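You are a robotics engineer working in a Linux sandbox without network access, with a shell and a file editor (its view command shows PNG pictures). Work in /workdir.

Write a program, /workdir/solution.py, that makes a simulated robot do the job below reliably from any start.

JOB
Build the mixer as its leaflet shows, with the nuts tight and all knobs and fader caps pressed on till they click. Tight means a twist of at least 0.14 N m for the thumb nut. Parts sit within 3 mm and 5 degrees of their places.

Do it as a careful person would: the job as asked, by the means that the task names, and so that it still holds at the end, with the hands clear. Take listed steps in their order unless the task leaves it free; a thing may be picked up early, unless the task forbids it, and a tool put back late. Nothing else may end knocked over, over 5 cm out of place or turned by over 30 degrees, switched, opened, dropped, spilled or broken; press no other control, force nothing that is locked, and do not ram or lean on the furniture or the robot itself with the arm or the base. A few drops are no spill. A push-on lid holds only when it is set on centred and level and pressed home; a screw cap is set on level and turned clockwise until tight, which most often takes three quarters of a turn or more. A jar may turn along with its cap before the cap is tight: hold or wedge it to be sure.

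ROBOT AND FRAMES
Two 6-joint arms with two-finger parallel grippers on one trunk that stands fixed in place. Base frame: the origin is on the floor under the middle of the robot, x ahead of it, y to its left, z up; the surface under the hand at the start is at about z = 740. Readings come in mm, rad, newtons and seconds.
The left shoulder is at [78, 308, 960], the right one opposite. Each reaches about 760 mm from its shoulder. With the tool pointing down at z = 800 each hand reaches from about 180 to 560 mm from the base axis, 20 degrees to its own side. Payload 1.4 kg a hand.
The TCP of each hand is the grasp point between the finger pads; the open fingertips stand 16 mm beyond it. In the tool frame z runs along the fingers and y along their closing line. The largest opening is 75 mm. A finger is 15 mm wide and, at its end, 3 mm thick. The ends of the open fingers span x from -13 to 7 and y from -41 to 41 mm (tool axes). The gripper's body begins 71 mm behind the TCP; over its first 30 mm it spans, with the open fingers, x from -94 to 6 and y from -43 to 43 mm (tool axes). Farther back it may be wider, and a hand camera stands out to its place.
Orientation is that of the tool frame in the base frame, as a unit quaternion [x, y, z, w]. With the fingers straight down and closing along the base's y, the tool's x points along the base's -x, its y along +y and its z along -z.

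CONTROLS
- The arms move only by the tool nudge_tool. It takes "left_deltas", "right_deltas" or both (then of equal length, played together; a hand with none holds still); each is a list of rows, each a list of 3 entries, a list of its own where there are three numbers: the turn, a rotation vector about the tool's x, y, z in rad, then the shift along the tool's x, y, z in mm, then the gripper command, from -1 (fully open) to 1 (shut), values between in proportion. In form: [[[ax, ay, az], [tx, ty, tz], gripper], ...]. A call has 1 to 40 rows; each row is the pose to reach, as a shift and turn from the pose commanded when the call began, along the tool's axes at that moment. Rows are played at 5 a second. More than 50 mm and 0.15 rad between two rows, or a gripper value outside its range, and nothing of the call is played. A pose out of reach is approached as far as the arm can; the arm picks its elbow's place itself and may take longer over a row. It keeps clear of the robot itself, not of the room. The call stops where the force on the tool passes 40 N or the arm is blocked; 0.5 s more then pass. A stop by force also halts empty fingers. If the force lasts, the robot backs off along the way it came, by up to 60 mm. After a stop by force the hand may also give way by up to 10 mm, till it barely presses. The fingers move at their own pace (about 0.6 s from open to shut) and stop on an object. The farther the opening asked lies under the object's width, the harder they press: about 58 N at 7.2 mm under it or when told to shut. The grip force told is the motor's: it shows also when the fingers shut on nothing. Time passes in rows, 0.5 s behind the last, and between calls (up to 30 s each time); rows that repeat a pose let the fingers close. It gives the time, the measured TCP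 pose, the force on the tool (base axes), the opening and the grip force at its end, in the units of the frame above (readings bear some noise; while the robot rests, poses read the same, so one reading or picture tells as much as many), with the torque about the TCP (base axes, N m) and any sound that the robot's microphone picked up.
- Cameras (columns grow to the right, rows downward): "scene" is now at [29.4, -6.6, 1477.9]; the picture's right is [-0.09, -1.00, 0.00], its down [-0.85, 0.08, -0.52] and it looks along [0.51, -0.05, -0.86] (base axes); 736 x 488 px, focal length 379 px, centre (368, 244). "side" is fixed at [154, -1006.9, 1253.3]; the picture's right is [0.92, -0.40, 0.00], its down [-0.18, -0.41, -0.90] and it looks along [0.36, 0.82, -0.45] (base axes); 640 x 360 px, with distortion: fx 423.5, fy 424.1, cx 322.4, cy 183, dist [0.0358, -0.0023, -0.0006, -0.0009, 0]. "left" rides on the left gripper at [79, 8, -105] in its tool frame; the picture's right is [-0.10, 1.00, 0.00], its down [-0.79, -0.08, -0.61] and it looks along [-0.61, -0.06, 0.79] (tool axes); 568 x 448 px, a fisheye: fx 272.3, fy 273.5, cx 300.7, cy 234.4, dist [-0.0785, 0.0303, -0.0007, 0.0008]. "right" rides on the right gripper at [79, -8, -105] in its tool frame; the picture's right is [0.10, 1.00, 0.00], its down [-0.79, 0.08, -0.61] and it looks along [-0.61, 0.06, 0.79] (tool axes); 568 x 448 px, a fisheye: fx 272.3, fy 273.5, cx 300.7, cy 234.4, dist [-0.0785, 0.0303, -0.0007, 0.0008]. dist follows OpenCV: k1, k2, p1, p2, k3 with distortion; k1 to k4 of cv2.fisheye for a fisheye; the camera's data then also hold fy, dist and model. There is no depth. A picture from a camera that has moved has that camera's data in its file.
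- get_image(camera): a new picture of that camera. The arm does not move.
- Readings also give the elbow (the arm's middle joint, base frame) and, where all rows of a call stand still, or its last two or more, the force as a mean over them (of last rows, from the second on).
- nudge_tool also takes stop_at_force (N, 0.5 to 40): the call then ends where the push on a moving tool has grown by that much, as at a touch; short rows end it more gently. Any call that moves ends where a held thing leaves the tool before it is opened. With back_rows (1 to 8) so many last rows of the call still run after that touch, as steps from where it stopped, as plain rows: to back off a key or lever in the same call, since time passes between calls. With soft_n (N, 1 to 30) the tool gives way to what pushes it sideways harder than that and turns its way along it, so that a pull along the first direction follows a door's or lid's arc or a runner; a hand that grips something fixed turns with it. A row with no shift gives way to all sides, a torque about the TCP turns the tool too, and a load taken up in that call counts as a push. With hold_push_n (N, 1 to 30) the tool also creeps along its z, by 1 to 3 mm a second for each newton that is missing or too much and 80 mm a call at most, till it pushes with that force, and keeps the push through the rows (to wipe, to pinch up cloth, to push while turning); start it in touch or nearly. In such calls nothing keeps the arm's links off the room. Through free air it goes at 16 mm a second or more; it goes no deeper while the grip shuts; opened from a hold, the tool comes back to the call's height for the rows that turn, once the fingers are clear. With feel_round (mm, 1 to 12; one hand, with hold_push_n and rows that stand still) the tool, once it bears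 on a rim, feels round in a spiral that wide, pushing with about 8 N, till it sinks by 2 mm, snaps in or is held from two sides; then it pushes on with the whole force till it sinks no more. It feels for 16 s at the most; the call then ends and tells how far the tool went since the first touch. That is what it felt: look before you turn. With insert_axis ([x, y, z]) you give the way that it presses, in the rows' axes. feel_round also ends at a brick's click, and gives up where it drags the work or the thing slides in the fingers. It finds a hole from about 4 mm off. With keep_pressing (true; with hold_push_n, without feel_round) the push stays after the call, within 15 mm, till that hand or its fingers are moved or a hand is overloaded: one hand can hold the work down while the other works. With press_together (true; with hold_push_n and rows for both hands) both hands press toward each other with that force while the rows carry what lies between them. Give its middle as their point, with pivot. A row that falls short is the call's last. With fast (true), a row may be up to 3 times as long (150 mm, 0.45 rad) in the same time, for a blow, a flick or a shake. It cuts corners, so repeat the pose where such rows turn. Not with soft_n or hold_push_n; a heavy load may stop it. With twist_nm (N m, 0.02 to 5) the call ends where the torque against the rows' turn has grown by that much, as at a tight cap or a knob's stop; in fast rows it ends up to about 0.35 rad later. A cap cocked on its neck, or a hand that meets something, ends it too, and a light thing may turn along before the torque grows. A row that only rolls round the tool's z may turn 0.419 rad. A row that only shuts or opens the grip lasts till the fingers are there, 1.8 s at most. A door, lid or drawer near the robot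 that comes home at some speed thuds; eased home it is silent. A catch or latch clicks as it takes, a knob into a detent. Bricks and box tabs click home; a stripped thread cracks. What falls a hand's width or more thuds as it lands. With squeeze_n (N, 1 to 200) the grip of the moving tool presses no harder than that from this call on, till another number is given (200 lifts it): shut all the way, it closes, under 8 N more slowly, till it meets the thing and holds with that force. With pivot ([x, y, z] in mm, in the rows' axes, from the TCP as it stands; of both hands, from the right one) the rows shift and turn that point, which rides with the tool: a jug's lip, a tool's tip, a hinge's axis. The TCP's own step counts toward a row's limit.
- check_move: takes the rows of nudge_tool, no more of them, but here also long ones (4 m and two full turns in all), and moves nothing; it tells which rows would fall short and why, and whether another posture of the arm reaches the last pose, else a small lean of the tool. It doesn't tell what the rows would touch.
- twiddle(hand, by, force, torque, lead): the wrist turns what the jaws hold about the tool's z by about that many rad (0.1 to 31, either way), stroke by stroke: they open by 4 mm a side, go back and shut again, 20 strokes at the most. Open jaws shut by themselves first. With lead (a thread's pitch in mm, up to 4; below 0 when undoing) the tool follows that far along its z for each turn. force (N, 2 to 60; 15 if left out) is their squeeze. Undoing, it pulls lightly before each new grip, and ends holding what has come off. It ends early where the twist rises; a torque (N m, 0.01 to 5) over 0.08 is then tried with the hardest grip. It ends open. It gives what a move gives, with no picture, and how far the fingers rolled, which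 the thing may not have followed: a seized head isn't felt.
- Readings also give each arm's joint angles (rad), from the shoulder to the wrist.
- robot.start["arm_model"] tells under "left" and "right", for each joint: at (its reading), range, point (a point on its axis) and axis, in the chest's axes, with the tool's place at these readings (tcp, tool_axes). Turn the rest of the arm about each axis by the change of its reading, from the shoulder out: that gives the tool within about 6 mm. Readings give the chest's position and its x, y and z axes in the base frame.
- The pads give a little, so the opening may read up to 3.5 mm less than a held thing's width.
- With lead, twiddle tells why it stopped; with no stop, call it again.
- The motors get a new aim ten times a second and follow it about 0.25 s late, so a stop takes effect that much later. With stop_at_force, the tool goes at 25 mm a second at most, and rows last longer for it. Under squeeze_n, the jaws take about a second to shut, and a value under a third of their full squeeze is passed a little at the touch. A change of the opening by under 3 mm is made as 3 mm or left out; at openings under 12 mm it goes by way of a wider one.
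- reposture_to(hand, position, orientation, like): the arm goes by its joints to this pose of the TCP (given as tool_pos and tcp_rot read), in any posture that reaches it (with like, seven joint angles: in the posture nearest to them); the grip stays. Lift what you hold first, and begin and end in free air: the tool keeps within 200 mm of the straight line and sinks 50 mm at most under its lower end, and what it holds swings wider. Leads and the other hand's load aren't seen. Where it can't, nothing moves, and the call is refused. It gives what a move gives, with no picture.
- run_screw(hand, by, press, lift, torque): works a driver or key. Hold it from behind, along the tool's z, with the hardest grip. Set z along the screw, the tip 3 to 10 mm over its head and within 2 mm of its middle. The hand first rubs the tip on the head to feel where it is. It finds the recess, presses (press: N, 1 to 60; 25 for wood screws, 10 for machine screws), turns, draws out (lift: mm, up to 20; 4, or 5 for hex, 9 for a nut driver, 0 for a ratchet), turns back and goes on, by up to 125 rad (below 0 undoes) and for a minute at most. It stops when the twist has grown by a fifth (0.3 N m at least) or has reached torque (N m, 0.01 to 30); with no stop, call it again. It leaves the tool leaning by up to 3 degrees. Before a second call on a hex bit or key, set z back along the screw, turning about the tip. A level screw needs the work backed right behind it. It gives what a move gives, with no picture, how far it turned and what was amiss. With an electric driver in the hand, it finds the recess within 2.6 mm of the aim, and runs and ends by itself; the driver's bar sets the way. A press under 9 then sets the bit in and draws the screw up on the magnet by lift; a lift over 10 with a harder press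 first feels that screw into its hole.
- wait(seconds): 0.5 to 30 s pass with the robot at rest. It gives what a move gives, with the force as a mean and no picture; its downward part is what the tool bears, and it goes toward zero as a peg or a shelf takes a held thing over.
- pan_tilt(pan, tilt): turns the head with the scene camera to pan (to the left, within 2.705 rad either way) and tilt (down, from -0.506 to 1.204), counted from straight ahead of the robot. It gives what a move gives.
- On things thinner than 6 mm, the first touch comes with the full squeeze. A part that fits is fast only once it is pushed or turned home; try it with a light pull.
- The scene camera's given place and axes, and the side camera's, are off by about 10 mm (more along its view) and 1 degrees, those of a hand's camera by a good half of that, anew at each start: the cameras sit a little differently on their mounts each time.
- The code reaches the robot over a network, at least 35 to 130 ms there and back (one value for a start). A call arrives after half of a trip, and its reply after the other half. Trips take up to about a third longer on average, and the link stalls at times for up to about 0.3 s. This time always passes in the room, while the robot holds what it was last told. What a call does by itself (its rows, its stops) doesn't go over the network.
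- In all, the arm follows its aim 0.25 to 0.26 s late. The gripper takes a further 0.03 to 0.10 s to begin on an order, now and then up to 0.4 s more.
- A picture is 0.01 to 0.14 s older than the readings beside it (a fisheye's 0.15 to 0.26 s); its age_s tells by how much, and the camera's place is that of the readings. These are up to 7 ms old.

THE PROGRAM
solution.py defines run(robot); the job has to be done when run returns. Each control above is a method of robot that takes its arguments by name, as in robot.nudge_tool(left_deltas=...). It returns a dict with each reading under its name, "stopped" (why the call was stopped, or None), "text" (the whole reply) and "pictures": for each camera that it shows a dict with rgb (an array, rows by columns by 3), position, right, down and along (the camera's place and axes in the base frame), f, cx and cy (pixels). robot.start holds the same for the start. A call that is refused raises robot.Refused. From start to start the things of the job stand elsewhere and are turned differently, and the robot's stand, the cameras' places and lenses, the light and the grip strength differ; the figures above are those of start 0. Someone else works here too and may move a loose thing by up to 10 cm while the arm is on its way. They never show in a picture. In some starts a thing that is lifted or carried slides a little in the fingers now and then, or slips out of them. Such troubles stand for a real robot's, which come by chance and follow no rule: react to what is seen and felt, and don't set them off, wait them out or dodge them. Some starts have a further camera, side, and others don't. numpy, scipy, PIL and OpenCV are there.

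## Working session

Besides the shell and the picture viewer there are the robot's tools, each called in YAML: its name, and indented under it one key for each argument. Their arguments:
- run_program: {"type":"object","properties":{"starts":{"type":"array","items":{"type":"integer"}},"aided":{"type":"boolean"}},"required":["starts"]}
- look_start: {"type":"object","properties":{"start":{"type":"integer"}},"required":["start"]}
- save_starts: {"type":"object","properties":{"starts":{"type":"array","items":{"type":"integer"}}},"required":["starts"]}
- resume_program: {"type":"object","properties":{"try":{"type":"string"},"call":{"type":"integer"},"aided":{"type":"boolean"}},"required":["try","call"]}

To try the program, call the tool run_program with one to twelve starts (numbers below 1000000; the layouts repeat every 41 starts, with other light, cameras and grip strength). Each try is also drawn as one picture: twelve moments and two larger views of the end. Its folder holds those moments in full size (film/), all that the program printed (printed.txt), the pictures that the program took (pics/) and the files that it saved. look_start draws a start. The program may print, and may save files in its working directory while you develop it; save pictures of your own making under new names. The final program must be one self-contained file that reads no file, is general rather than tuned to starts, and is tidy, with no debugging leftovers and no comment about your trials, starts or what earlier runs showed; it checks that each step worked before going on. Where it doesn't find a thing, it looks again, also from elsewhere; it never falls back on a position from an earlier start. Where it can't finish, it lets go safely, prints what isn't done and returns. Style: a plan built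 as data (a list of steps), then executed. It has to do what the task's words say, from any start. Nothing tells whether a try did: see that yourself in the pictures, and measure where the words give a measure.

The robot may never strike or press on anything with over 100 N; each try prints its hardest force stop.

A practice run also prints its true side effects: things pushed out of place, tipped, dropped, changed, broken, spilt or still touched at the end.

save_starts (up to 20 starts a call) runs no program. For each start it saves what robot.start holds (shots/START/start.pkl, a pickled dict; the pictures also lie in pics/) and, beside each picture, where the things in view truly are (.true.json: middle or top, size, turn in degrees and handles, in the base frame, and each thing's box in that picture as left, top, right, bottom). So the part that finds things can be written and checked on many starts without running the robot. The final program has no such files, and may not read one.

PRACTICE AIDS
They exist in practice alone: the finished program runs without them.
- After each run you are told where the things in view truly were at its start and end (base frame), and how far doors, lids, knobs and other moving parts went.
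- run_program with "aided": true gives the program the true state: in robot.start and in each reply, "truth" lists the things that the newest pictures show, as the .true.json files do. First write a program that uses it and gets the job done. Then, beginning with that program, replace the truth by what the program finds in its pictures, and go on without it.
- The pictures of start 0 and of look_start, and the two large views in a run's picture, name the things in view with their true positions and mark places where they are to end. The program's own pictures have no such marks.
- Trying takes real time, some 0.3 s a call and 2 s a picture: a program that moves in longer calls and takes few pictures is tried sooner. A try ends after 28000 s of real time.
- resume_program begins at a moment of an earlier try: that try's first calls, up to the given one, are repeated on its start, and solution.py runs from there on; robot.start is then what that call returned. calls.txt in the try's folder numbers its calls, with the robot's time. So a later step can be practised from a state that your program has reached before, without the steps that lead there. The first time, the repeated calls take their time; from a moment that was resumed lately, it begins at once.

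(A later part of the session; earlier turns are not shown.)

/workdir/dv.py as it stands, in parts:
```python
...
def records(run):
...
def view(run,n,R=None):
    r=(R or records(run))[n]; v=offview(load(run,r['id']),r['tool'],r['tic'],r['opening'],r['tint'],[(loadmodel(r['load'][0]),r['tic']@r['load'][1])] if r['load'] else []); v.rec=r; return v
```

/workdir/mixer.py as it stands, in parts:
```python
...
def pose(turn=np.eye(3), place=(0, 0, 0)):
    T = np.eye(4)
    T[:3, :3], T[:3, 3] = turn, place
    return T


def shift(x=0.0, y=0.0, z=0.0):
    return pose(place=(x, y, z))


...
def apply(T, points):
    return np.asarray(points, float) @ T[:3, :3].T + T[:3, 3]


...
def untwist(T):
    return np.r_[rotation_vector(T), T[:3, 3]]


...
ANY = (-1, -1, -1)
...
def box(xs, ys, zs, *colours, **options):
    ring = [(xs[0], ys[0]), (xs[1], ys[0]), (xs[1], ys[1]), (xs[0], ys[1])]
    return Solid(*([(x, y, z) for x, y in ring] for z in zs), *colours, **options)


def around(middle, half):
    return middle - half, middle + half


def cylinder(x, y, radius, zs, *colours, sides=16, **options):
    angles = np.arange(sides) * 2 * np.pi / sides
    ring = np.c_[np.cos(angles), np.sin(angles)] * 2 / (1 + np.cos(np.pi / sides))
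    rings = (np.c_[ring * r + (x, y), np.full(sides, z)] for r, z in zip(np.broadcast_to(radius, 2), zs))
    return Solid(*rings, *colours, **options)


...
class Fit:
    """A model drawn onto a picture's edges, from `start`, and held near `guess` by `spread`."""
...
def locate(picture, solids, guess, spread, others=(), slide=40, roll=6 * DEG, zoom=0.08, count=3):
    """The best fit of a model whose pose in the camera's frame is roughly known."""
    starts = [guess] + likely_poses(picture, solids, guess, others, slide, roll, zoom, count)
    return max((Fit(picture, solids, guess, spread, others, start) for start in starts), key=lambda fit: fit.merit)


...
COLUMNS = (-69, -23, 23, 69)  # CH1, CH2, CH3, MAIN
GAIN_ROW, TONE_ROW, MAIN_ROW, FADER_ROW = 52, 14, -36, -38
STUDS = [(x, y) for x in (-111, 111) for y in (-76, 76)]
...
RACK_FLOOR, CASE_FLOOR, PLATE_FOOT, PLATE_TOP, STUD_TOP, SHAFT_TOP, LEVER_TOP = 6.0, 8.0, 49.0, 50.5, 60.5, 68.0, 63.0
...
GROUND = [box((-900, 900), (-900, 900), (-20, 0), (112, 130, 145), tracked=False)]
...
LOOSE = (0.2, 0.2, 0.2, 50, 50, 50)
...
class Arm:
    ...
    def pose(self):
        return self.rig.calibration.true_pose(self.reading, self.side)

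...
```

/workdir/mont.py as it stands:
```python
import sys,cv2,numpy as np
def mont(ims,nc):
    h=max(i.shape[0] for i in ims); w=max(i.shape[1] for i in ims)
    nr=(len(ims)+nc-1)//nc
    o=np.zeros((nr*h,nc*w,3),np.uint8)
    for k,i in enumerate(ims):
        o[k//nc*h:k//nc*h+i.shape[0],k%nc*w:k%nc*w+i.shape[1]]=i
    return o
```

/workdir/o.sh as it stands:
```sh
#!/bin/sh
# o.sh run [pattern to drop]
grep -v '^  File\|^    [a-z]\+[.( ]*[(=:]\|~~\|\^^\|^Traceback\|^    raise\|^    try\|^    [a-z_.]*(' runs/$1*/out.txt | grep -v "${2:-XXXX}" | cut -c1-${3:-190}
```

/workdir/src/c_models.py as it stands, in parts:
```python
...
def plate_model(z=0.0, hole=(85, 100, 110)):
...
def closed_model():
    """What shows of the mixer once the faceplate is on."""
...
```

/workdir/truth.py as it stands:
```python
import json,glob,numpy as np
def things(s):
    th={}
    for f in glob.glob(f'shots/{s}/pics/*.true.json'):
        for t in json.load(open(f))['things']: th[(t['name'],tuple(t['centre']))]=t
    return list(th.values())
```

```bash
cd /workdir; ./o.sh 025 'see ' 200 | sed 's/the commanded pose.*//'
```

```text
#2 t654 sq12 {} e [ 0.6 -0.8 -0.7] [-0.2 -0.4  0.1] F [-1.1 -0.5  0.4] T [-0.02  0.03  0.02] op 18.4 gf 11.3 truth [111.8 -76.   59. ] yaw 166 tilt 0 z[792.0, 805.0] case [464.0, 6.0] -85
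#3 t660 sq12 {} e [-0.2  0.2 -0.9] [ 0.  -0.   0.7] F [-2.1 -2.4  0. ] T [0.07 0.02 0.06] op 18.4 gf 12.5 truth [110.8 -75.9  59. ] yaw 166 tilt 0 z[792.0, 805.0] case [464.0, 6.0] -85
#4 t667 sq15 {} e [-0.3  0.1 -1.1] [ 0.1 -0.1  0.8] F [-1.5 -2.5  0.4] T [-0.04  0.07  0.09] op 18.4 gf 15.1 truth [110.8 -75.9  59. ] yaw 166 tilt 0 z[792.0, 805.0] case [464.0, 6.0] -85
#5 t674 sq15 {} e [-0.4  0.4 -1.1] [-0.4 -0.1  0.5] F [-2.3 -2.1  0.6] T [0.   0.   0.09] op 18.4 gf 15.0 truth [110.8 -75.9  59. ] yaw 166 tilt 0 z[792.0, 805.0] case [464.0, 6.0] -85
gripped r #8 p [ 377.3 -112.2  813. ] e [-0.3  0.  -0.7] [ 0.  -0.2 -0.1] F [1.5 1.  0.4] T [-0.07  0.11  0.02] op 18.0 
    #9 stopped in row 6 (right hand): the torque grew by the amount asked; 
sq 15 tw 0.10 r #9 p [ 376.6 -112.   812.9] e [-0.6  0.4 -0.7] [ -0.   -0.5 -13.4] F [-2.1  0.   1. ] T [ 0.06  0.03 -0.01] op 17.3 in row 6 (right hand): the torque grew by the amount asked; the comm
truth [110.8 -75.9  59. ] yaw 166 tilt 0 z[792.0, 805.0] case [464.0, 6.0] -85
gripped r #12 p [ 378.2 -112.2  813.8] e [0.6 0.  0.1] [-0.1 -0.1 -0.1] F [0.2 0.2 0.2] T [-0.03 -0.02 -0.05] op 18.0 
sq 15 tw 0.15 r #13 p [ 375.1 -109.1  813.8] e [-2.1  3.3  0.2] [ -0.2  -0.3 -53.6] F [-1.  -1.  -0.3] T [ 0.11 -0.03  0.02] op 17.3 
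truth [110.8 -75.9  59. ] yaw 165 tilt 0 z[792.0, 805.0] case [464.0, 6.0] -85
gripped r #16 p [ 377.5 -112.6  813.1] e [-0.1 -0.4 -0.7] [-0.3  0.   0.1] F [-0.4  0.1  0.2] T [ 0.    0.03 -0.01] op 18.0 
sq 15 tw 0.20 r #17 p [ 373.7 -109.1  813.3] e [-3.4  3.3 -0.3] [ -0.6  -0.5 -53.1] F [-1.3 -0.9  0.1] T [ 0.04 -0.04 -0.02] op 17.7 
truth [110.8 -75.9  59. ] yaw 165 tilt 0 z[792.0, 805.0] case [464.0, 6.0] -85
gripped r #20 p [ 378.  -112.   813.9] e [0.4 0.2 0.2] [ 0.   0.1 -0.1] F [1.4 1.2 2.7] T [-0.07  0.16 -0.02] op 18.0 
    #21 stopped in row 8 (right hand): the torque grew by the amount asked; 
sq 25 tw 0.20 r #21 p [ 377.4 -110.7  814.1] e [0.2 1.6 0.6] [  0.1  -0.4 -17.3] F [1.4 0.5 1.1] T [ 0.04 -0.01 -0.01] op 17.0 in row 8 (right hand): the torque grew by the amount asked; the commanded
truth [110.8 -75.9  59. ] yaw 162 tilt 0 z[792.0, 805.0] case [464.0, 6.0] -85
gripped r #24 p [ 378.  -112.9  813.9] e [ 0.4 -0.7  0.2] [ 0.  -0.3 -0.2] F [2.1 1.2 1. ] T [-0.07  0.06 -0.04] op 18.0 
sq 25 tw 0.30 r #25 p [ 374.8 -109.   814. ] e [-2.3  3.3  0.4] [ -0.1  -0.8 -53.1] F [1.1 0.2 0.1] T [0.07 0.   0.04] op 18.0 
truth [110.8 -75.9  59. ] yaw 157 tilt 0 z[792.0, 805.0] case [464.0, 6.0] -85
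gripped r #28 p [ 377.6 -112.2  813.4] e [-0.   0.  -0.3] [-0.1 -0.2  0.1] F [1.7 0.5 1.4] T [-0.01  0.04 -0.01] op 18.4 
sq 25 tw 2.00 r #29 p [ 374.2 -109.2  813.6] e [-2.9  3.1  0. ] [ -0.3  -0.6 -53. ] F [-1.6 -2.9  0. ] T [0.19 0.   0.08] op 18.0 
truth [110.8 -75.9  59. ] yaw 155 tilt 0 z[792.0, 805.0] case [464.0, 6.0] -85
gripped r #32 p [ 377.9 -112.5  814. ] e [ 0.3 -0.3  0.3] [ 0.  -0.2 -0.1] F [ 1.5  0.1 -0.3] T [-0.03  0.14  0.02] op 18.0 
    #33 stopped in row 11 (right hand): the torque grew by the amount asked; 
sq 200 tw 0.30 r #33 p [ 376.8 -110.3  814. ] e [-0.4  2.   0.4] [ -0.1  -0.6 -24.9] F [0.8 0.2 0.3] T [ 0.16  0.08 -0.01] op 16.7 in row 11 (right hand): the torque grew by the amount asked; the comm
truth [110.8 -75.9  59. ] yaw 154 tilt 0 z[792.0, 805.0] case [464.0, 6.0] -85
gripped r #36 p [ 377.7 -112.5  813.5] e [ 0.1 -0.3 -0.1] [ 0.1 -0.2 -0.1] F [-0.4  0.3 -0.3] T [-0.01  0.1   0.01] op 18.0 
    #37 stopped in row 17 (right hand): the torque grew by the amount asked; 
sq 200 tw 0.50 r #37 p [ 375.6 -110.3  813.4] e [-1.5  2.1 -0.1] [ -0.6  -1.  -39.9] F [ 0.1 -0.8  0.4] T [ 0.19 -0.02  0.1 ] op 17.0 in row 17 (right hand): the torque grew by the amount asked; the c
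truth [110.8 -75.9  59. ] yaw 141 tilt 0 z[792.0, 805.0] case [464.0, 6.0] -85
gripped r #40 p [ 377.9 -111.9  814.2] e [0.3 0.3 0.6] [ 0.1 -0.2 -0.7] F [-0.9 -0.1  2.6] T [-0.07 -0.03  0.05] op 17.3 
sq 200 tw 0.80 r #41 p [ 376.  -108.6  814.3] e [-1.1  3.8  0.7] [ -0.1  -1.3 -51.8] F [-0.7 -2.5  1. ] T [0.09 0.03 0.35] op 17.7 
truth [110.8 -75.9  59. ] yaw 139 tilt 0 z[792.0, 805.0] case [464.0, 6.0] -85
gripped r #44 p [ 377.7 -112.4  813.6] e [ 0.1 -0.2 -0.1] [-0.  -0.1 -0.5] F [1.7 0.5 0.1] T [-0.02 -0.05  0.03] op 17.3 
sq 200 tw 2.00 r #45 p [ 374.2 -109.4  813.9] e [-3.   3.   0.3] [ -0.7  -0.4 -51.1] F [-0.6 -1.   0.3] T [-0.05 -0.03  0.4 ] op 17.7 
truth [110.8 -75.9  59. ] yaw 137 tilt 0 z[792.0, 805.0] case [464.0, 6.0] -85
[53-54] close_on R(op16.0) red -> 
[49-54] pick red(369,-185) T(r,18,w17,tilt16) -> 
[49-54] fetch <mixer.Seat object at 0x7fb63b7825d0> -> R(op16.0)
[54-59] hover R(op16.0) case (23.0,52.0,68.0;0.0) 12 2.00 -> (446.5,12.7,740.3;-84.6)
[59-64] touch R(op16.0) (495.0,-3.7,830.7;37.4) -> -1.92
[65-69] touch R(op16.0) (498.2,-7.2,830.4;37.5) -> -1.37
[69-75] touch R(op16.0) (499.4,-6.4,830.4;37.5) -> -1.98
[75-77] touch R(op16.0) (496.9,-8.1,830.4;37.5) -> -2.43
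[77-79] touch R(op16.0) (497.4,-6.2,830.4;37.5) -> -2.22
[79-82] touch R(op16.0) (498.9,-8.3,830.4;37.5) -> -1.75
[82-85] touch R(op16.0) (500.6,-5.5,830.4;37.5) -> -1.69
[85-88] touch R(op16.0) (495.7,-9.0,830.4;37.5) -> -11.05
[54-88] thread R(op16.0) <mixer.Seat object at 0x7fb63b7825d0> -> (446.5,12.7,740.3;-84.6)
threaded r #88 p [496.8  -9.2 819.3] e [ -1.4  -1.9 -11. ] [-0.  -0.2 -0. ] F [-0.9  0.5  0.5] T [-0.05  0.03  0.  ] op 16.0 
[90-93] touch R(op16.0) (499.0,-6.7,830.4;37.5) -> -1.94
   off [ 0.8  0.6 -0. ] [ 1.6  0.  -1.9] [4.8 3.1 9. ]
[95-98] touch R(op16.0) (497.3,-7.8,830.4;37.5) -> -1.84
   off [-0.8 -0.6  0. ] [-0.1 -0.3 -1.8] [5.  3.2 8.8]
[100-102] touch R(op16.0) (497.6,-6.4,830.4;37.5) -> -2.28
   off [-0.6  0.8  0. ] [-0.4  0.9 -2.3] [1.4 1.3 9.7]
[104-109] touch R(op16.0) (498.7,-8.1,830.4;37.5) -> -2.04
   off [ 0.6 -0.8 -0. ] [ 1.1 -0.5 -2. ] [4.3 2.7 9.2]
[110-112] touch R(op16.0) (498.2,-7.2,830.4;37.5) -> -2.18
press 4 r #113 p [499.9  -5.3 825.2] e [ 1.7  2.  -5.1] [ 0.7 -0.6  0. ] F [ 0.5 -0.4 19.7] T [-0.15  0.2   0.  ] op 16.0 
press 8 r #114 p [503.4  -3.  821.8] e [ 5.2  4.2 -8.5] [ 1.2 -1.5 -0. ] F [-4.6 -2.4 17.6] T [-0.22  0.2  -0.01] op 16.0 
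press 12 r #115 p [509.1   0.8 810.6] e [ 11.    8.  -19.8] [ 2.  -2.4  0.1] F [-0.3 -0.7  7.1] T [-0.01  0.08 -0.03] op 16.0 
press 16 r #116 p [509.5   1.2 809.7] e [ 11.4   8.4 -20.7] [ 2.1 -2.6  0.1] F [ 4.1  2.6 12.5] T [-0.14  0.14 -0.03] op 16.0 
press 20 r #117 p [511.3   2.6 806.8] e [ 13.2   9.9 -23.6] [ 2.3 -3.2 -0. ] F [ 1.3  1.1 11. ] T [-0.15  0.12 -0.03] op 16.0 
press 24 r #118 p [511.4   2.6 805.6] e [ 13.2   9.8 -24.8] [ 2.4 -3.1  0.1] F [-2.1 -1.6 15.4] T [-0.13  0.11  0.03] op 16.0 
press 28 r #119 p [511.2   2.7 804.6] e [ 13.    9.9 -25.8] [ 2.4 -3.1  0.1] F [ 0.5  0.6 20.5] T [-0.22  0.23 -0.03] op 16.0 
press 32 r #120 p [510.3   2.3 802.6] e [ 12.1   9.6 -27.8] [ 2.3 -3.   0.1] F [-2.4 -0.3 24.3] T [-0.29  0.17  0.  ] op 16.0 
press 36 r #121 p [509.5   2.  801.2] e [ 11.3   9.2 -29.1] [ 2.2 -2.9  0.1] F [-2.  -0.9 27.7] T [-0.31  0.23 -0.04] op 16.0 
press 40 r #122 p [509.    0.9 797.5] e [ 10.8   8.1 -32.8] [ 2.1 -2.7  0.1] F [-5.1 -3.1 27.5] T [-0.29  0.19  0.  ] op 16.0 
press 44 r #123 p [508.    0.7 795.2] e [  9.8   7.9 -35.2] [ 2.  -2.5  0.1] F [-2.1 -2.2 30.3] T [-0.32  0.23 -0.01] op 16.0 
press 48 r #124 p [508.3   0.4 794.1] e [ 10.1   7.6 -36.3] [ 1.9 -2.5  0.1] F [-3.6 -1.8 34.7] T [-0.35  0.22  0.  ] op 16.0 
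relaxed r #125 p [512.8   3.  808.6] e [ 14.7  10.2 -21.7] [ 2.4 -3.4 -0. ] F [3.6 2.4 5.2] T [-0.13  0.02 -0.03] op 16.0 
truth [11.8 66.2 61. ] yaw 119 tilt 87 z[789.0, 813.0] case [464.0, 6.0] -85
[136-137] close_on R(op12.2) cap -> 
[130-137] pick cap(370,-261) T(r,1,w13,tilt0) -> 
[130-137] fetch <mixer.Seat object at 0x7fb63b782710> -> R(op12.2)
[137-143] hover R(op12.2) case (23.0,-38.0,63.0;0.0) 12 2.00 -> (446.3,10.6,740.8;-85.0)
[143-148] touch R(op12.2) (412.6,-11.3,823.1;-66.2) -> -2.62
[149-154] touch R(op12.2) (413.2,-15.7,822.7;-69.6) -> -9.77
[137-154] thread R(op12.2) <mixer.Seat object at 0x7fb63b782710> -> (446.3,10.6,740.8;-85.0)
threaded r #154 p [412.8 -16.2 813. ] e [-0.4 -0.5 -9.8] [ 0.  -0.1 -0. ] F [5.9 4.2 6.3] T [-0.06  0.05  0.03] op 12.2 
[156-161] touch R(op12.2) (414.2,-15.6,822.7;-69.6) -> -2.28
   off [ 1.   0.1 -0. ] [ 0.6  0.4 -2.3] [ 4.3  1.7 10.2]
[163-165] touch R(op12.2) (412.2,-15.7,822.7;-69.6) -> -2.26
   off [-1.  -0.1  0. ] [-2.9 -0.6 -2.3] [ 4.6  2.5 10.4]
[167-170] touch R(op12.2) (413.1,-14.7,822.7;-69.6) -> -2.30
   off [-0.1  1.  -0. ] [ 0.   0.7 -2.3] [-4.3 -2.7  8.3]
[172-175] touch R(op12.2) (413.3,-16.7,822.7;-69.6) -> -1.97
   off [ 0.1 -1.   0. ] [ 0.7  0.1 -2. ] [5.5 3.2 9.4]
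[176-179] touch R(op12.2) (413.2,-15.7,822.7;-69.6) -> -2.12
press 4 r #180 p [412.4 -15.6 819.2] e [-0.8  0.1 -3.5] [ 0.   0.1 -0. ] F [ 0.  -0.7 14.2] T [-0.11  0.12  0.02] op 12.2 
    #181  heard: snap
press 8 r #181 p [411.8 -15.3 811.2] e [ -1.5   0.3 -11.5] [-0.   0.6 -0.1] F [3.  2.6 9.7] T [-0.05  0.03  0.  ] op 12.2  heard: snap
relaxed r #182 p [412.  -15.4 814.8] e [-1.2  0.2 -8. ] [ 0.1  0.5 -0.1] F [-4.7 -2.8 -1.1] T [ 0.07 -0.01 -0.01] op 12.2 
[193-194] close_on L(op16.3) blue -> 
[187-194] pick blue(399,324) T(l,5,w17,tilt0) -> 
[187-194] fetch <mixer.Seat object at 0x7fb63b4c95b0> -> L(op16.3)
[194-198] hover L(op16.3) case (-23.0,14.0,68.0;0.0) 12 2.00 -> (448.0,6.3,741.7;-84.9)
[198-203] touch L(op16.3) (459.1,34.9,830.8;-59.7) -> -3.23
[204-206] touch L(op16.3) (462.7,31.6,828.9;-47.6) -> -1.75
[206-210] touch L(op16.3) (463.9,32.5,828.9;-47.6) -> -1.60
[210-217] touch L(op16.3) (461.5,30.8,828.9;-47.6) -> -11.00
[194-217] thread L(op16.3) <mixer.Seat object at 0x7fb63b4c95b0> -> (448.0,6.3,741.7;-84.9)
threaded l #217 p [461.1  31.  817.9] e [ -1.6  -0.6 -11. ] [ 0.1 -0.  -0. ] F [-3.1  2.2  0.2] T [0.02 0.   0.03] op 16.3 
press 4 l #218 p [461.   30.7 815.1] e [ -1.7  -0.9 -13.8] [-0.3  0.2  0.1] F [ 3.4 -2.   8.1] T [0.1  0.01 0.03] op 16.3 
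press 8 l #219 p [460.4  30.2 814.1] e [ -2.3  -1.4 -14.8] [-0.7  0.5 -0. ] F [ 1.1  0.1 10.2] T [0.16 0.08 0.  ] op 16.3 
    #220  heard: snap
press 12 l #220 p [459.7  30.4 812.4] e [ -3.   -1.2 -16.5] [-0.9  0.6  0. ] F [-2.5  2.3 13. ] T [0.2  0.04 0.  ] op 16.3  heard: snap
relaxed l #221 p [460.1  30.2 816.5] e [ -2.6  -1.4 -12.4] [-1.1  0.4  0. ] F [-1.9  1.1 -1.5] T [-0.04 -0.02 -0.01] op 16.3 
truth [-22.9  14.   63. ] yaw 149 tilt 0 z[794.0, 812.0] case [464.0, 6.0] -85
[231-232] close_on R(op27.2) black -> 
[226-232] pick black(422,-235) T(r,0,w28,tilt0) -> 
[226-232] fetch <mixer.Seat object at 0x7fb63b4c9220> -> R(op27.2)
[232-236] hover R(op27.2) case (69.0,-36.0,68.0;0.0) 12 2.00 -> (445.6,7.9,740.8;-84.9)
[236-238] touch R(op27.2) (414.7,-59.4,830.4;41.9) -> -3.28
[239-244] touch R(op27.2) (418.4,-62.3,828.5;58.8) -> -2.07
[244-246] touch R(op27.2) (419.7,-61.4,828.5;58.8) -> -1.85
[246-249] touch R(op27.2) (417.2,-63.1,828.5;58.8) -> -12.16
[232-249] thread R(op27.2) <mixer.Seat object at 0x7fb63b4c9220> -> (445.6,7.9,740.8;-84.9)
threaded r #249 p [417.4 -63.  816.3] e [ -1.   -0.7 -12.2] [ 0.1  0.1 -0.1] F [0.2 0.4 1.6] T [-0.03  0.05 -0.02] op 27.2 
press 4 r #250 p [417.2 -63.4 814.3] e [ -1.2  -1.1 -14.2] [ 0.1  0.2 -0.1] F [-3.3 -1.8  7.5] T [-0.01 -0.02 -0.04] op 27.2 
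press 8 r #251 p [416.9 -63.5 813.3] e [ -1.6  -1.2 -15.2] [ 0.   0.4 -0.1] F [ 2.6  1.6 14.4] T [-0.04 -0.01  0.  ] op 27.2 
    #252  heard: snap
press 12 r #252 p [416.6 -64.  811.7] e [ -1.8  -1.8 -16.8] [ 0.1 -0.  -0.1] F [ 3.1  1.8 19.3] T [-0.06  0.09 -0.02] op 27.2  heard: snap
relaxed r #253 p [417.  -64.3 815.9] e [ -1.5  -2.  -12.6] [ 0.2 -0.2 -0.1] F [3.4 3.1 0.2] T [-0.03 -0.02  0.  ] op 27.2 
KEEP knob 258
```

```bash
cd /workdir; cat > t21.py <<'E'
from dv import *
import sys
pins={}
for x in COLUMNS:
    for y in (GAIN_ROW, MAIN_ROW if x==69 else TONE_ROW): pins['s',x,y]=[cylinder(x,y,2.5,(44,SHAFT_TOP),(170,165,160),(125,115,105),sides=10)]
    if x!=69: pins['l',x,FADER_ROW]=[box(around(x,1.2),around(FADER_ROW,4),(44,LEVER_TOP),(150,145,135),(110,105,95))]
for x,y in STUDS: pins['t',x,y]=[cylinder(x,y,1.9,(44,STUD_TOP),ANY,sides=8)]
res={k:[] for k in pins}; grp={k:[] for k in 'slt'}
for run in sys.argv[1:]:
  R=records(run)
  for n,r in R.items():
    v=view(run,n,R); g=inv(v.camera)@r['things']['case']
    if norm(g[:3,3])>260: continue
    plate=plate_model(PLATE_FOOT,(70,65,55)); f=locate(v.picture,closed_model()+GROUND,g,LOOSE,[v.fingers,*v.held],20)
    if f.quality<.6: continue
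    allp=[s for p in pins.values() for s in p]
    f2=Fit(v.picture,plate,f.pose,LOOSE,[v.fingers,*v.held,(allp+closed_model()[:3]+GROUND,f.pose)],reaches=(3,2,2),spacing=2.5)
    oth=[v.fingers,*v.held,(plate+GROUND,f2.pose)]
    for k in grp:
        m=[s for kk,p in pins.items() if kk[0]==k for s in p]; q=Fit(v.picture,m,f2.pose,(1e-4,1e-4,1e-4,3,3,3),oth,reaches=(4,3,2,2),spacing=1.5)
        if q.quality>.5 and len(q.outline)>40: grp[k].append(untwist(inv(f2.pose)@q.pose)[3:])
    for k,m in pins.items():
        if norm(apply(f2.pose,(k[1],k[2],60)))>190: continue
        q=Fit(v.picture,m,f2.pose@shift(z=float(0)),(1e-4,1e-4,1e-4,2,2,2),oth,reaches=(4,3,2,2),spacing=1.5)
        if q.quality>.55 and len(q.outline)>15: res[k].append(untwist(inv(f2.pose)@q.pose)[3:])
for k,d in {**grp,**res}.items():
    if d: print(k,len(d),np.median(d,0),np.std(d,0))
E
python3 t21.py 025 023
```

```text
s 27 [-0.23  0.48 -3.2 ] [0.37 0.44 1.27]
l 19 [-0.03  0.19 -0.38] [1.04 0.4  0.88]
t 20 [-0.21 -0.54 -0.34] [1.02 0.56 1.28]
('s', -69, 14) 3 [ 1.09 -1.25 -1.56] [0.26 0.48 0.75]
('l', -69, -38) 2 [ 0.08 -0.03 -0.65] [0.05 0.32 0.33]
('s', -23, 52) 2 [ 0.32 -0.13  0.81] [0.17 0.33 0.23]
('s', -23, 14) 13 [ 0.   -0.57  1.06] [0.81 0.51 1.09]
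('l', -23, -38) 14 [-0.04 -0.05 -0.37] [0.57 0.2  0.44]
('s', 23, 52) 4 [ 0.5  -0.81 -1.16] [0.59 0.68 0.82]
('s', 23, 14) 20 [ 1.   -0.94 -0.36] [0.64 0.39 0.47]
('l', 23, -38) 2 [-0.35 -0.35 -0.3 ] [0.52 0.79 1.01]
('s', 69, 52) 17 [ 0.23 -1.57 -0.69] [0.29 0.39 0.33]
('s', 69, -36) 22 [-0.18  0.05  0.49] [0.33 0.54 0.42]
('t', -111, -76) 2 [ 1.4   0.34 -1.24] [0.03 0.09 0.05]
('t', 111, -76) 5 [-0.74 -0.08 -0.18] [0.49 0.18 0.03]
('t', 111, 76) 8 [-1.08 -1.03 -0.75] [0.83 0.81 0.73]
```

```bash
cd /workdir; ls; wc -l src/*.py; cat mk.sh; cat hx.py
```

```text
__pycache__
cal.pkl
crop.py
dv.py
exp1.py
gs.pkl
gs2.pkl
hx.py
ids.sh
kin.py
lg.py
lib.py
mdl.py
mixer.py
mk.sh
mont.py
o.sh
pics
poses.pkl
poses2.pkl
runs
shots
show.py
solution.py
src
start0
sv.py
t1.py
t10.py
t11.py
t12.py
t13.py
t14.py
t15.py
t16.py
t17.py
t18.py
t19.py
t2.py
t20.py
t21.py
t3.py
t4.py
t4b.py
t4c.py
t5.py
t6.py
t7.py
t8.py
t9.py
trk.py
truth.py
v
  151 src/a_geometry.py
  265 src/b_vision.py
  124 src/c_models.py
  268 src/d_rig.py
  181 src/e_views.py
  160 src/f_bench.py
  306 src/g_planning.py
  288 src/h_work.py
   71 src/i_parts.py
 1814 total
cat /workdir/src/[a-z]_*.py > /workdir/mixer.py
import json,pickle,time,numpy as np
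import mixer as M
from mixer import *
np.set_printoptions(precision=2,suppress=True,linewidth=170)
class Log:
    def __init__(s,robot): s.r=robot; s.start=robot.start; s.Refused=robot.Refused; s.f=open('log.jsonl','w'); s.n=0; s.w('start',{},robot.start); s.last=robot.start
    def w(s,n,k,r):
        d={a:b for a,b in r.items() if a not in('pictures','text')}; d['extra']=extra(r)
        s.f.write(json.dumps({'n':s.n,'call':n,'args':{a:(len(b) if a.endswith('deltas') else b) for a,b in k.items()},'r':d},default=lambda o:o.tolist())+'\n'); s.f.flush()
    def __getattr__(s,n):
        def f(**k):
            r=getattr(s.r,n)(**k); s.n+=1; s.w(n,k,r); s.last=r; return r
        return f
def extra(r): return [l[:230] for l in r['text'].split('\n') if l and not l.startswith(('left_','right_','time','chest','head','left joints','right joints','stops so far','stopped in row'))]
def find(r,n): return [t for t in r['truth'] if t['name']==n]
def say(a,t='',goal=None):
    r=a.rig.robot.last; g=gap_between(a.aim,a.reading) if goal is None else gap_between(goal,a.pose)
    print(t,a.name[0],'#%d'%a.rig.robot.n,'p',a.pose[:3,3].round(1),'e',g[3:].round(1),(g[:3]/DEG).round(1),'F',a.force,'T',a.torque,'op',a.opening,(r.get('stopped') or '')[8:90],*extra(r))
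MODELS={'rack':rack_model()+[b for x in RACK_SLOTS for b in card_model(x==22,x,6)]+GROUND,'case':case_model()+GROUND,'plate':plate_model()+GROUND}
def init(rig,st):
    for n,k,off in(('main card','rack',-22),('mixer case','case',0),('faceplate','plate',0)):
        t=find(st,n)[0]; rig.calibration.put(k,on_table(*t['centre'][:2],t['yaw']*DEG)@shift(off))
    for a in rig.arms: a.find_fingers(Picture(st['pictures'][a.name]))
def see(a,k,slide=40,model=None,others=(),pic=None):
    pic=pic or a.picture(); cal=a.rig.calibration; g=inv(a.camera)@cal.place(k)
    f=locate(pic,model or MODELS[k],g,LOOSE,[a.fingers(),*others],slide); X=inv(a.tool_in_camera)@f.pose
    ok=f.quality>.6 and cal.learn(k,a.reading,a.side,X); W=a.pose@X; d=gap_between(cal.place(k),W)
    print(' see',k,'#%d'%a.rig.robot.n,'q%.2f'%f.quality,len(f.outline),ok,'mis%.0f'%getattr(cal,'misfit',0),'jump',(f.pose@inv(g)@a.tool_in_camera-a.tool_in_camera)[:3,3].round(1),'res',d[3:].round(1),(d[:3]/DEG).round(1))
    return W
def dump(rig,name,**k):
    st=dict(cal=rig.calibration,arms=[{a:b for a,b in vars(x).items() if a!='rig'} for x in rig.arms],k=k); pickle.dump(st,open(f'st_{name}.pkl','wb')); print('DUMP',name,rig.robot.n)
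def restore(robot,path):
    st=pickle.load(open(path,'rb')); rig=Rig.__new__(Rig); rig.robot=robot; rig.calibration=st['cal']; rig.arms=[]
    for d in st['arms']: a=Arm.__new__(Arm); vars(a).update(d); a.rig=rig; rig.arms.append(a)
    rig.left,rig.right=rig.arms; return rig,st['k']
def tip(place,yaw,tilt): return hand_pose(place,yaw*DEG,tilt*DEG)@shift(-1,0,-16)
def held(a,model,guess,t='',pic=None,slide=20):
    pic=pic or a.picture(); f=locate(pic,model,a.tool_in_camera@guess,(.1,.1,.1,10,10,10),[a.fingers()],slide); X=inv(a.tool_in_camera)@f.pose; d=untwist(inv(guess)@X)
    print(' held',t,'#%d'%a.rig.robot.n,'q%.2f'%f.quality,len(f.outline),d[3:].round(1),(d[:3]/DEG).round(1),'world lean',(rotation_vector(inv(levelled(a.pose@X))@a.pose@X)/DEG).round(1)); return X,pic
MODELS['closed']=closed_model()+GROUND
def part_on_table(a,kind,p,yaw=0,slide=30):
    pic=a.picture(); C=a.camera; g=inv(C)@on_table(p[0],p[1],yaw)
    f=locate(pic,PART_MODELS[kind]+GROUND,g,(1e-3,1e-3,.5 if kind=='cap' else 1e-3,30,30,.7),[a.fingers()],slide,roll=0,zoom=0)
    W=C@f.pose; r=W[:3,3]-C[:3,3]; w=C[:3,3]+r*(740-C[2,3])/r[2]
    f=Fit(pic,PART_MODELS[kind]+GROUND,inv(C)@on_table(w[0],w[1],yaw_of(W)),(1e-3,1e-3,.5 if kind=='cap' else 1e-3,30,30,.7),[a.fingers()],spacing=2,reaches=(4,2.5,2)); W=C@f.pose
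    print(' part',kind,'#%d'%a.rig.robot.n,'q%.2f'%f.quality,len(f.outline),W[:3,3].round(1),'moved',(W[:2,3]-p[:2]).round(1),'yaw %.1f'%(yaw_of(W)/DEG)); return levelled(W)
def part_held(a,kind,X,pic=None,sp=(.02,.02,.02,3,3,1)):
    pic=pic or a.picture(); f=Fit(pic,PART_MODELS[kind],a.tool_in_camera@X,sp,[a.fingers()],spacing=2,reaches=(6,4,2.5,2)); Y=inv(a.tool_in_camera)@f.pose; d=untwist(inv(X)@Y)
    print(' held',kind,'#%d'%a.rig.robot.n,'q%.2f'%f.quality,len(f.outline),d[3:].round(1),(d[:3]/DEG).round(1)); return Y,pic
def truly(robot,n,near):
    ts=find(robot.last,n); t=min(ts,key=lambda t:norm(np.subtract(t['centre'][:2],near[:2]))) if ts else None; print(' truth',t and {k:v for k,v in t.items() if k not in('name','size','box')})
import functools,traceback
def trace(robot,cls,names,fmt=None):
    for n in names:
        def wrap_(f,n=n):
            @functools.wraps(f)
            def g(self,*a,**k):
                n0=robot.n
                try: r=f(self,*a,**k)
                except Exception as e: print(f'[{n0}-{robot.n}] {n} RAISED {e!r}'); raise
                print(f'[{n0}-{robot.n}]',n,*[short(x) for x in a],'->',short(r) if r is not None else ''); return r
            return g
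        setattr(cls,n,wrap_(getattr(cls,n)))
def short(x):
    if isinstance(x,Arm): return x.name[0].upper()+'(op%.1f)'%x.opening
    if isinstance(x,Part): return '%s(%.0f,%.0f)'%(x.kind,*x.place)
    if isinstance(x,Transfer): return 'T(%s,%.0f,w%d,tilt%.0f)'%(x.arm.name[0],x.cost,x.width,np.arccos(-x.take[2,2])/DEG)
    if isinstance(x,Load): return x.kind
    if isinstance(x,View): return 'v'+x.arm.name[0]
    if isinstance(x,np.ndarray) and x.shape==(4,4): return '(%.1f,%.1f,%.1f;%.1f)'%(*x[:3,3],yaw_of(x)/DEG)
    if isinstance(x,np.ndarray) and x.ndim==3: return 'path%d>%s'%(len(x),short(x[-1]))
    if isinstance(x,float): return '%.2f'%x
    if isinstance(x,(tuple,list)): return '['+' '.join(short(y) for y in x)+']'
    return str(x)[:60]
def verbose(robot):
    old=Bench.learn
    def learn(self,view,thing,fit):
        before=self.place(thing); ok=old(self,view,thing,fit); W=view.camera@fit.pose; d=gap_between(self.place(thing),W); j=gap_between(before,self.place(thing))
        if self.table is not None or not ok: print('    see',thing,view.arm.name[0],'#%d'%robot.n,'q%.2f'%fit.quality,len(fit.outline),'' if ok else 'REJECTED','jump',j[3:5].round(1),'res',d[3:].round(1),(d[:3]/DEG).round(1))
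        return ok
    Bench.learn=learn
    oc=Rig.call
    def call(self,control,**k):
        r=oc(self,control,**k); e=[x for x in extra(r) if not x.startswith('The grip now')]
        if r.get('stopped') or e: print('    #%d'%robot.n,(r.get('stopped') or '')[:150],*e)
        return r
    Rig.call=call
def keep(w,name):
    pickle.dump(dict(bench={k:v for k,v in vars(w.bench).items() if k!='rig'},arms=[{a:b for a,b in vars(x).items() if a!='rig'} for x in w.rig.arms]),open(f'st_{name}.pkl','wb')); print('KEEP',name,w.rig.robot.n)
def revive(cls,robot,path):
    st=pickle.load(open(path,'rb')); w=cls.__new__(cls); rig=w.rig=Rig.__new__(Rig); rig.robot=robot; rig.calibration=st['bench']['calibration']; rig.arms=[]
    for d in st['arms']: a=Arm.__new__(Arm); vars(a).update(d); a.rig=rig; rig.arms.append(a)
    rig.left,rig.right=rig.arms; w.bench=Bench(rig); vars(w.bench).update(st['bench']); w.planner=Planner(w.bench); return w
import contextlib,sys
@contextlib.contextmanager
def quiet(tail=3):
    with open('out.txt','w',buffering=1) as f, contextlib.redirect_stdout(f):
        try: yield
        except Exception: traceback.print_exc(file=sys.stdout)
    print(''.join(l[:200].rstrip()+'\n' for l in open('out.txt').readlines()[-tail:]))
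def record(robot):
    old=View.__init__; f=open('views.pkl','wb'); cnt=[0]
    def init(self,arm):
        old(self,arm); pickle.dump(dict(n=robot.n,name=arm.name,position=robot.last['pictures'][arm.name]['position'],tool=self.tool,tic=arm.tool_in_camera,opening=arm.opening,tint=arm.table_tint,load=arm.load and (arm.load.kind,arm.load.pose),things={k:arm.rig.calibration.place(k) for k in Calibration.THINGS},truth=robot.last.get('truth')),f); f.flush()
    View.__init__=init
```

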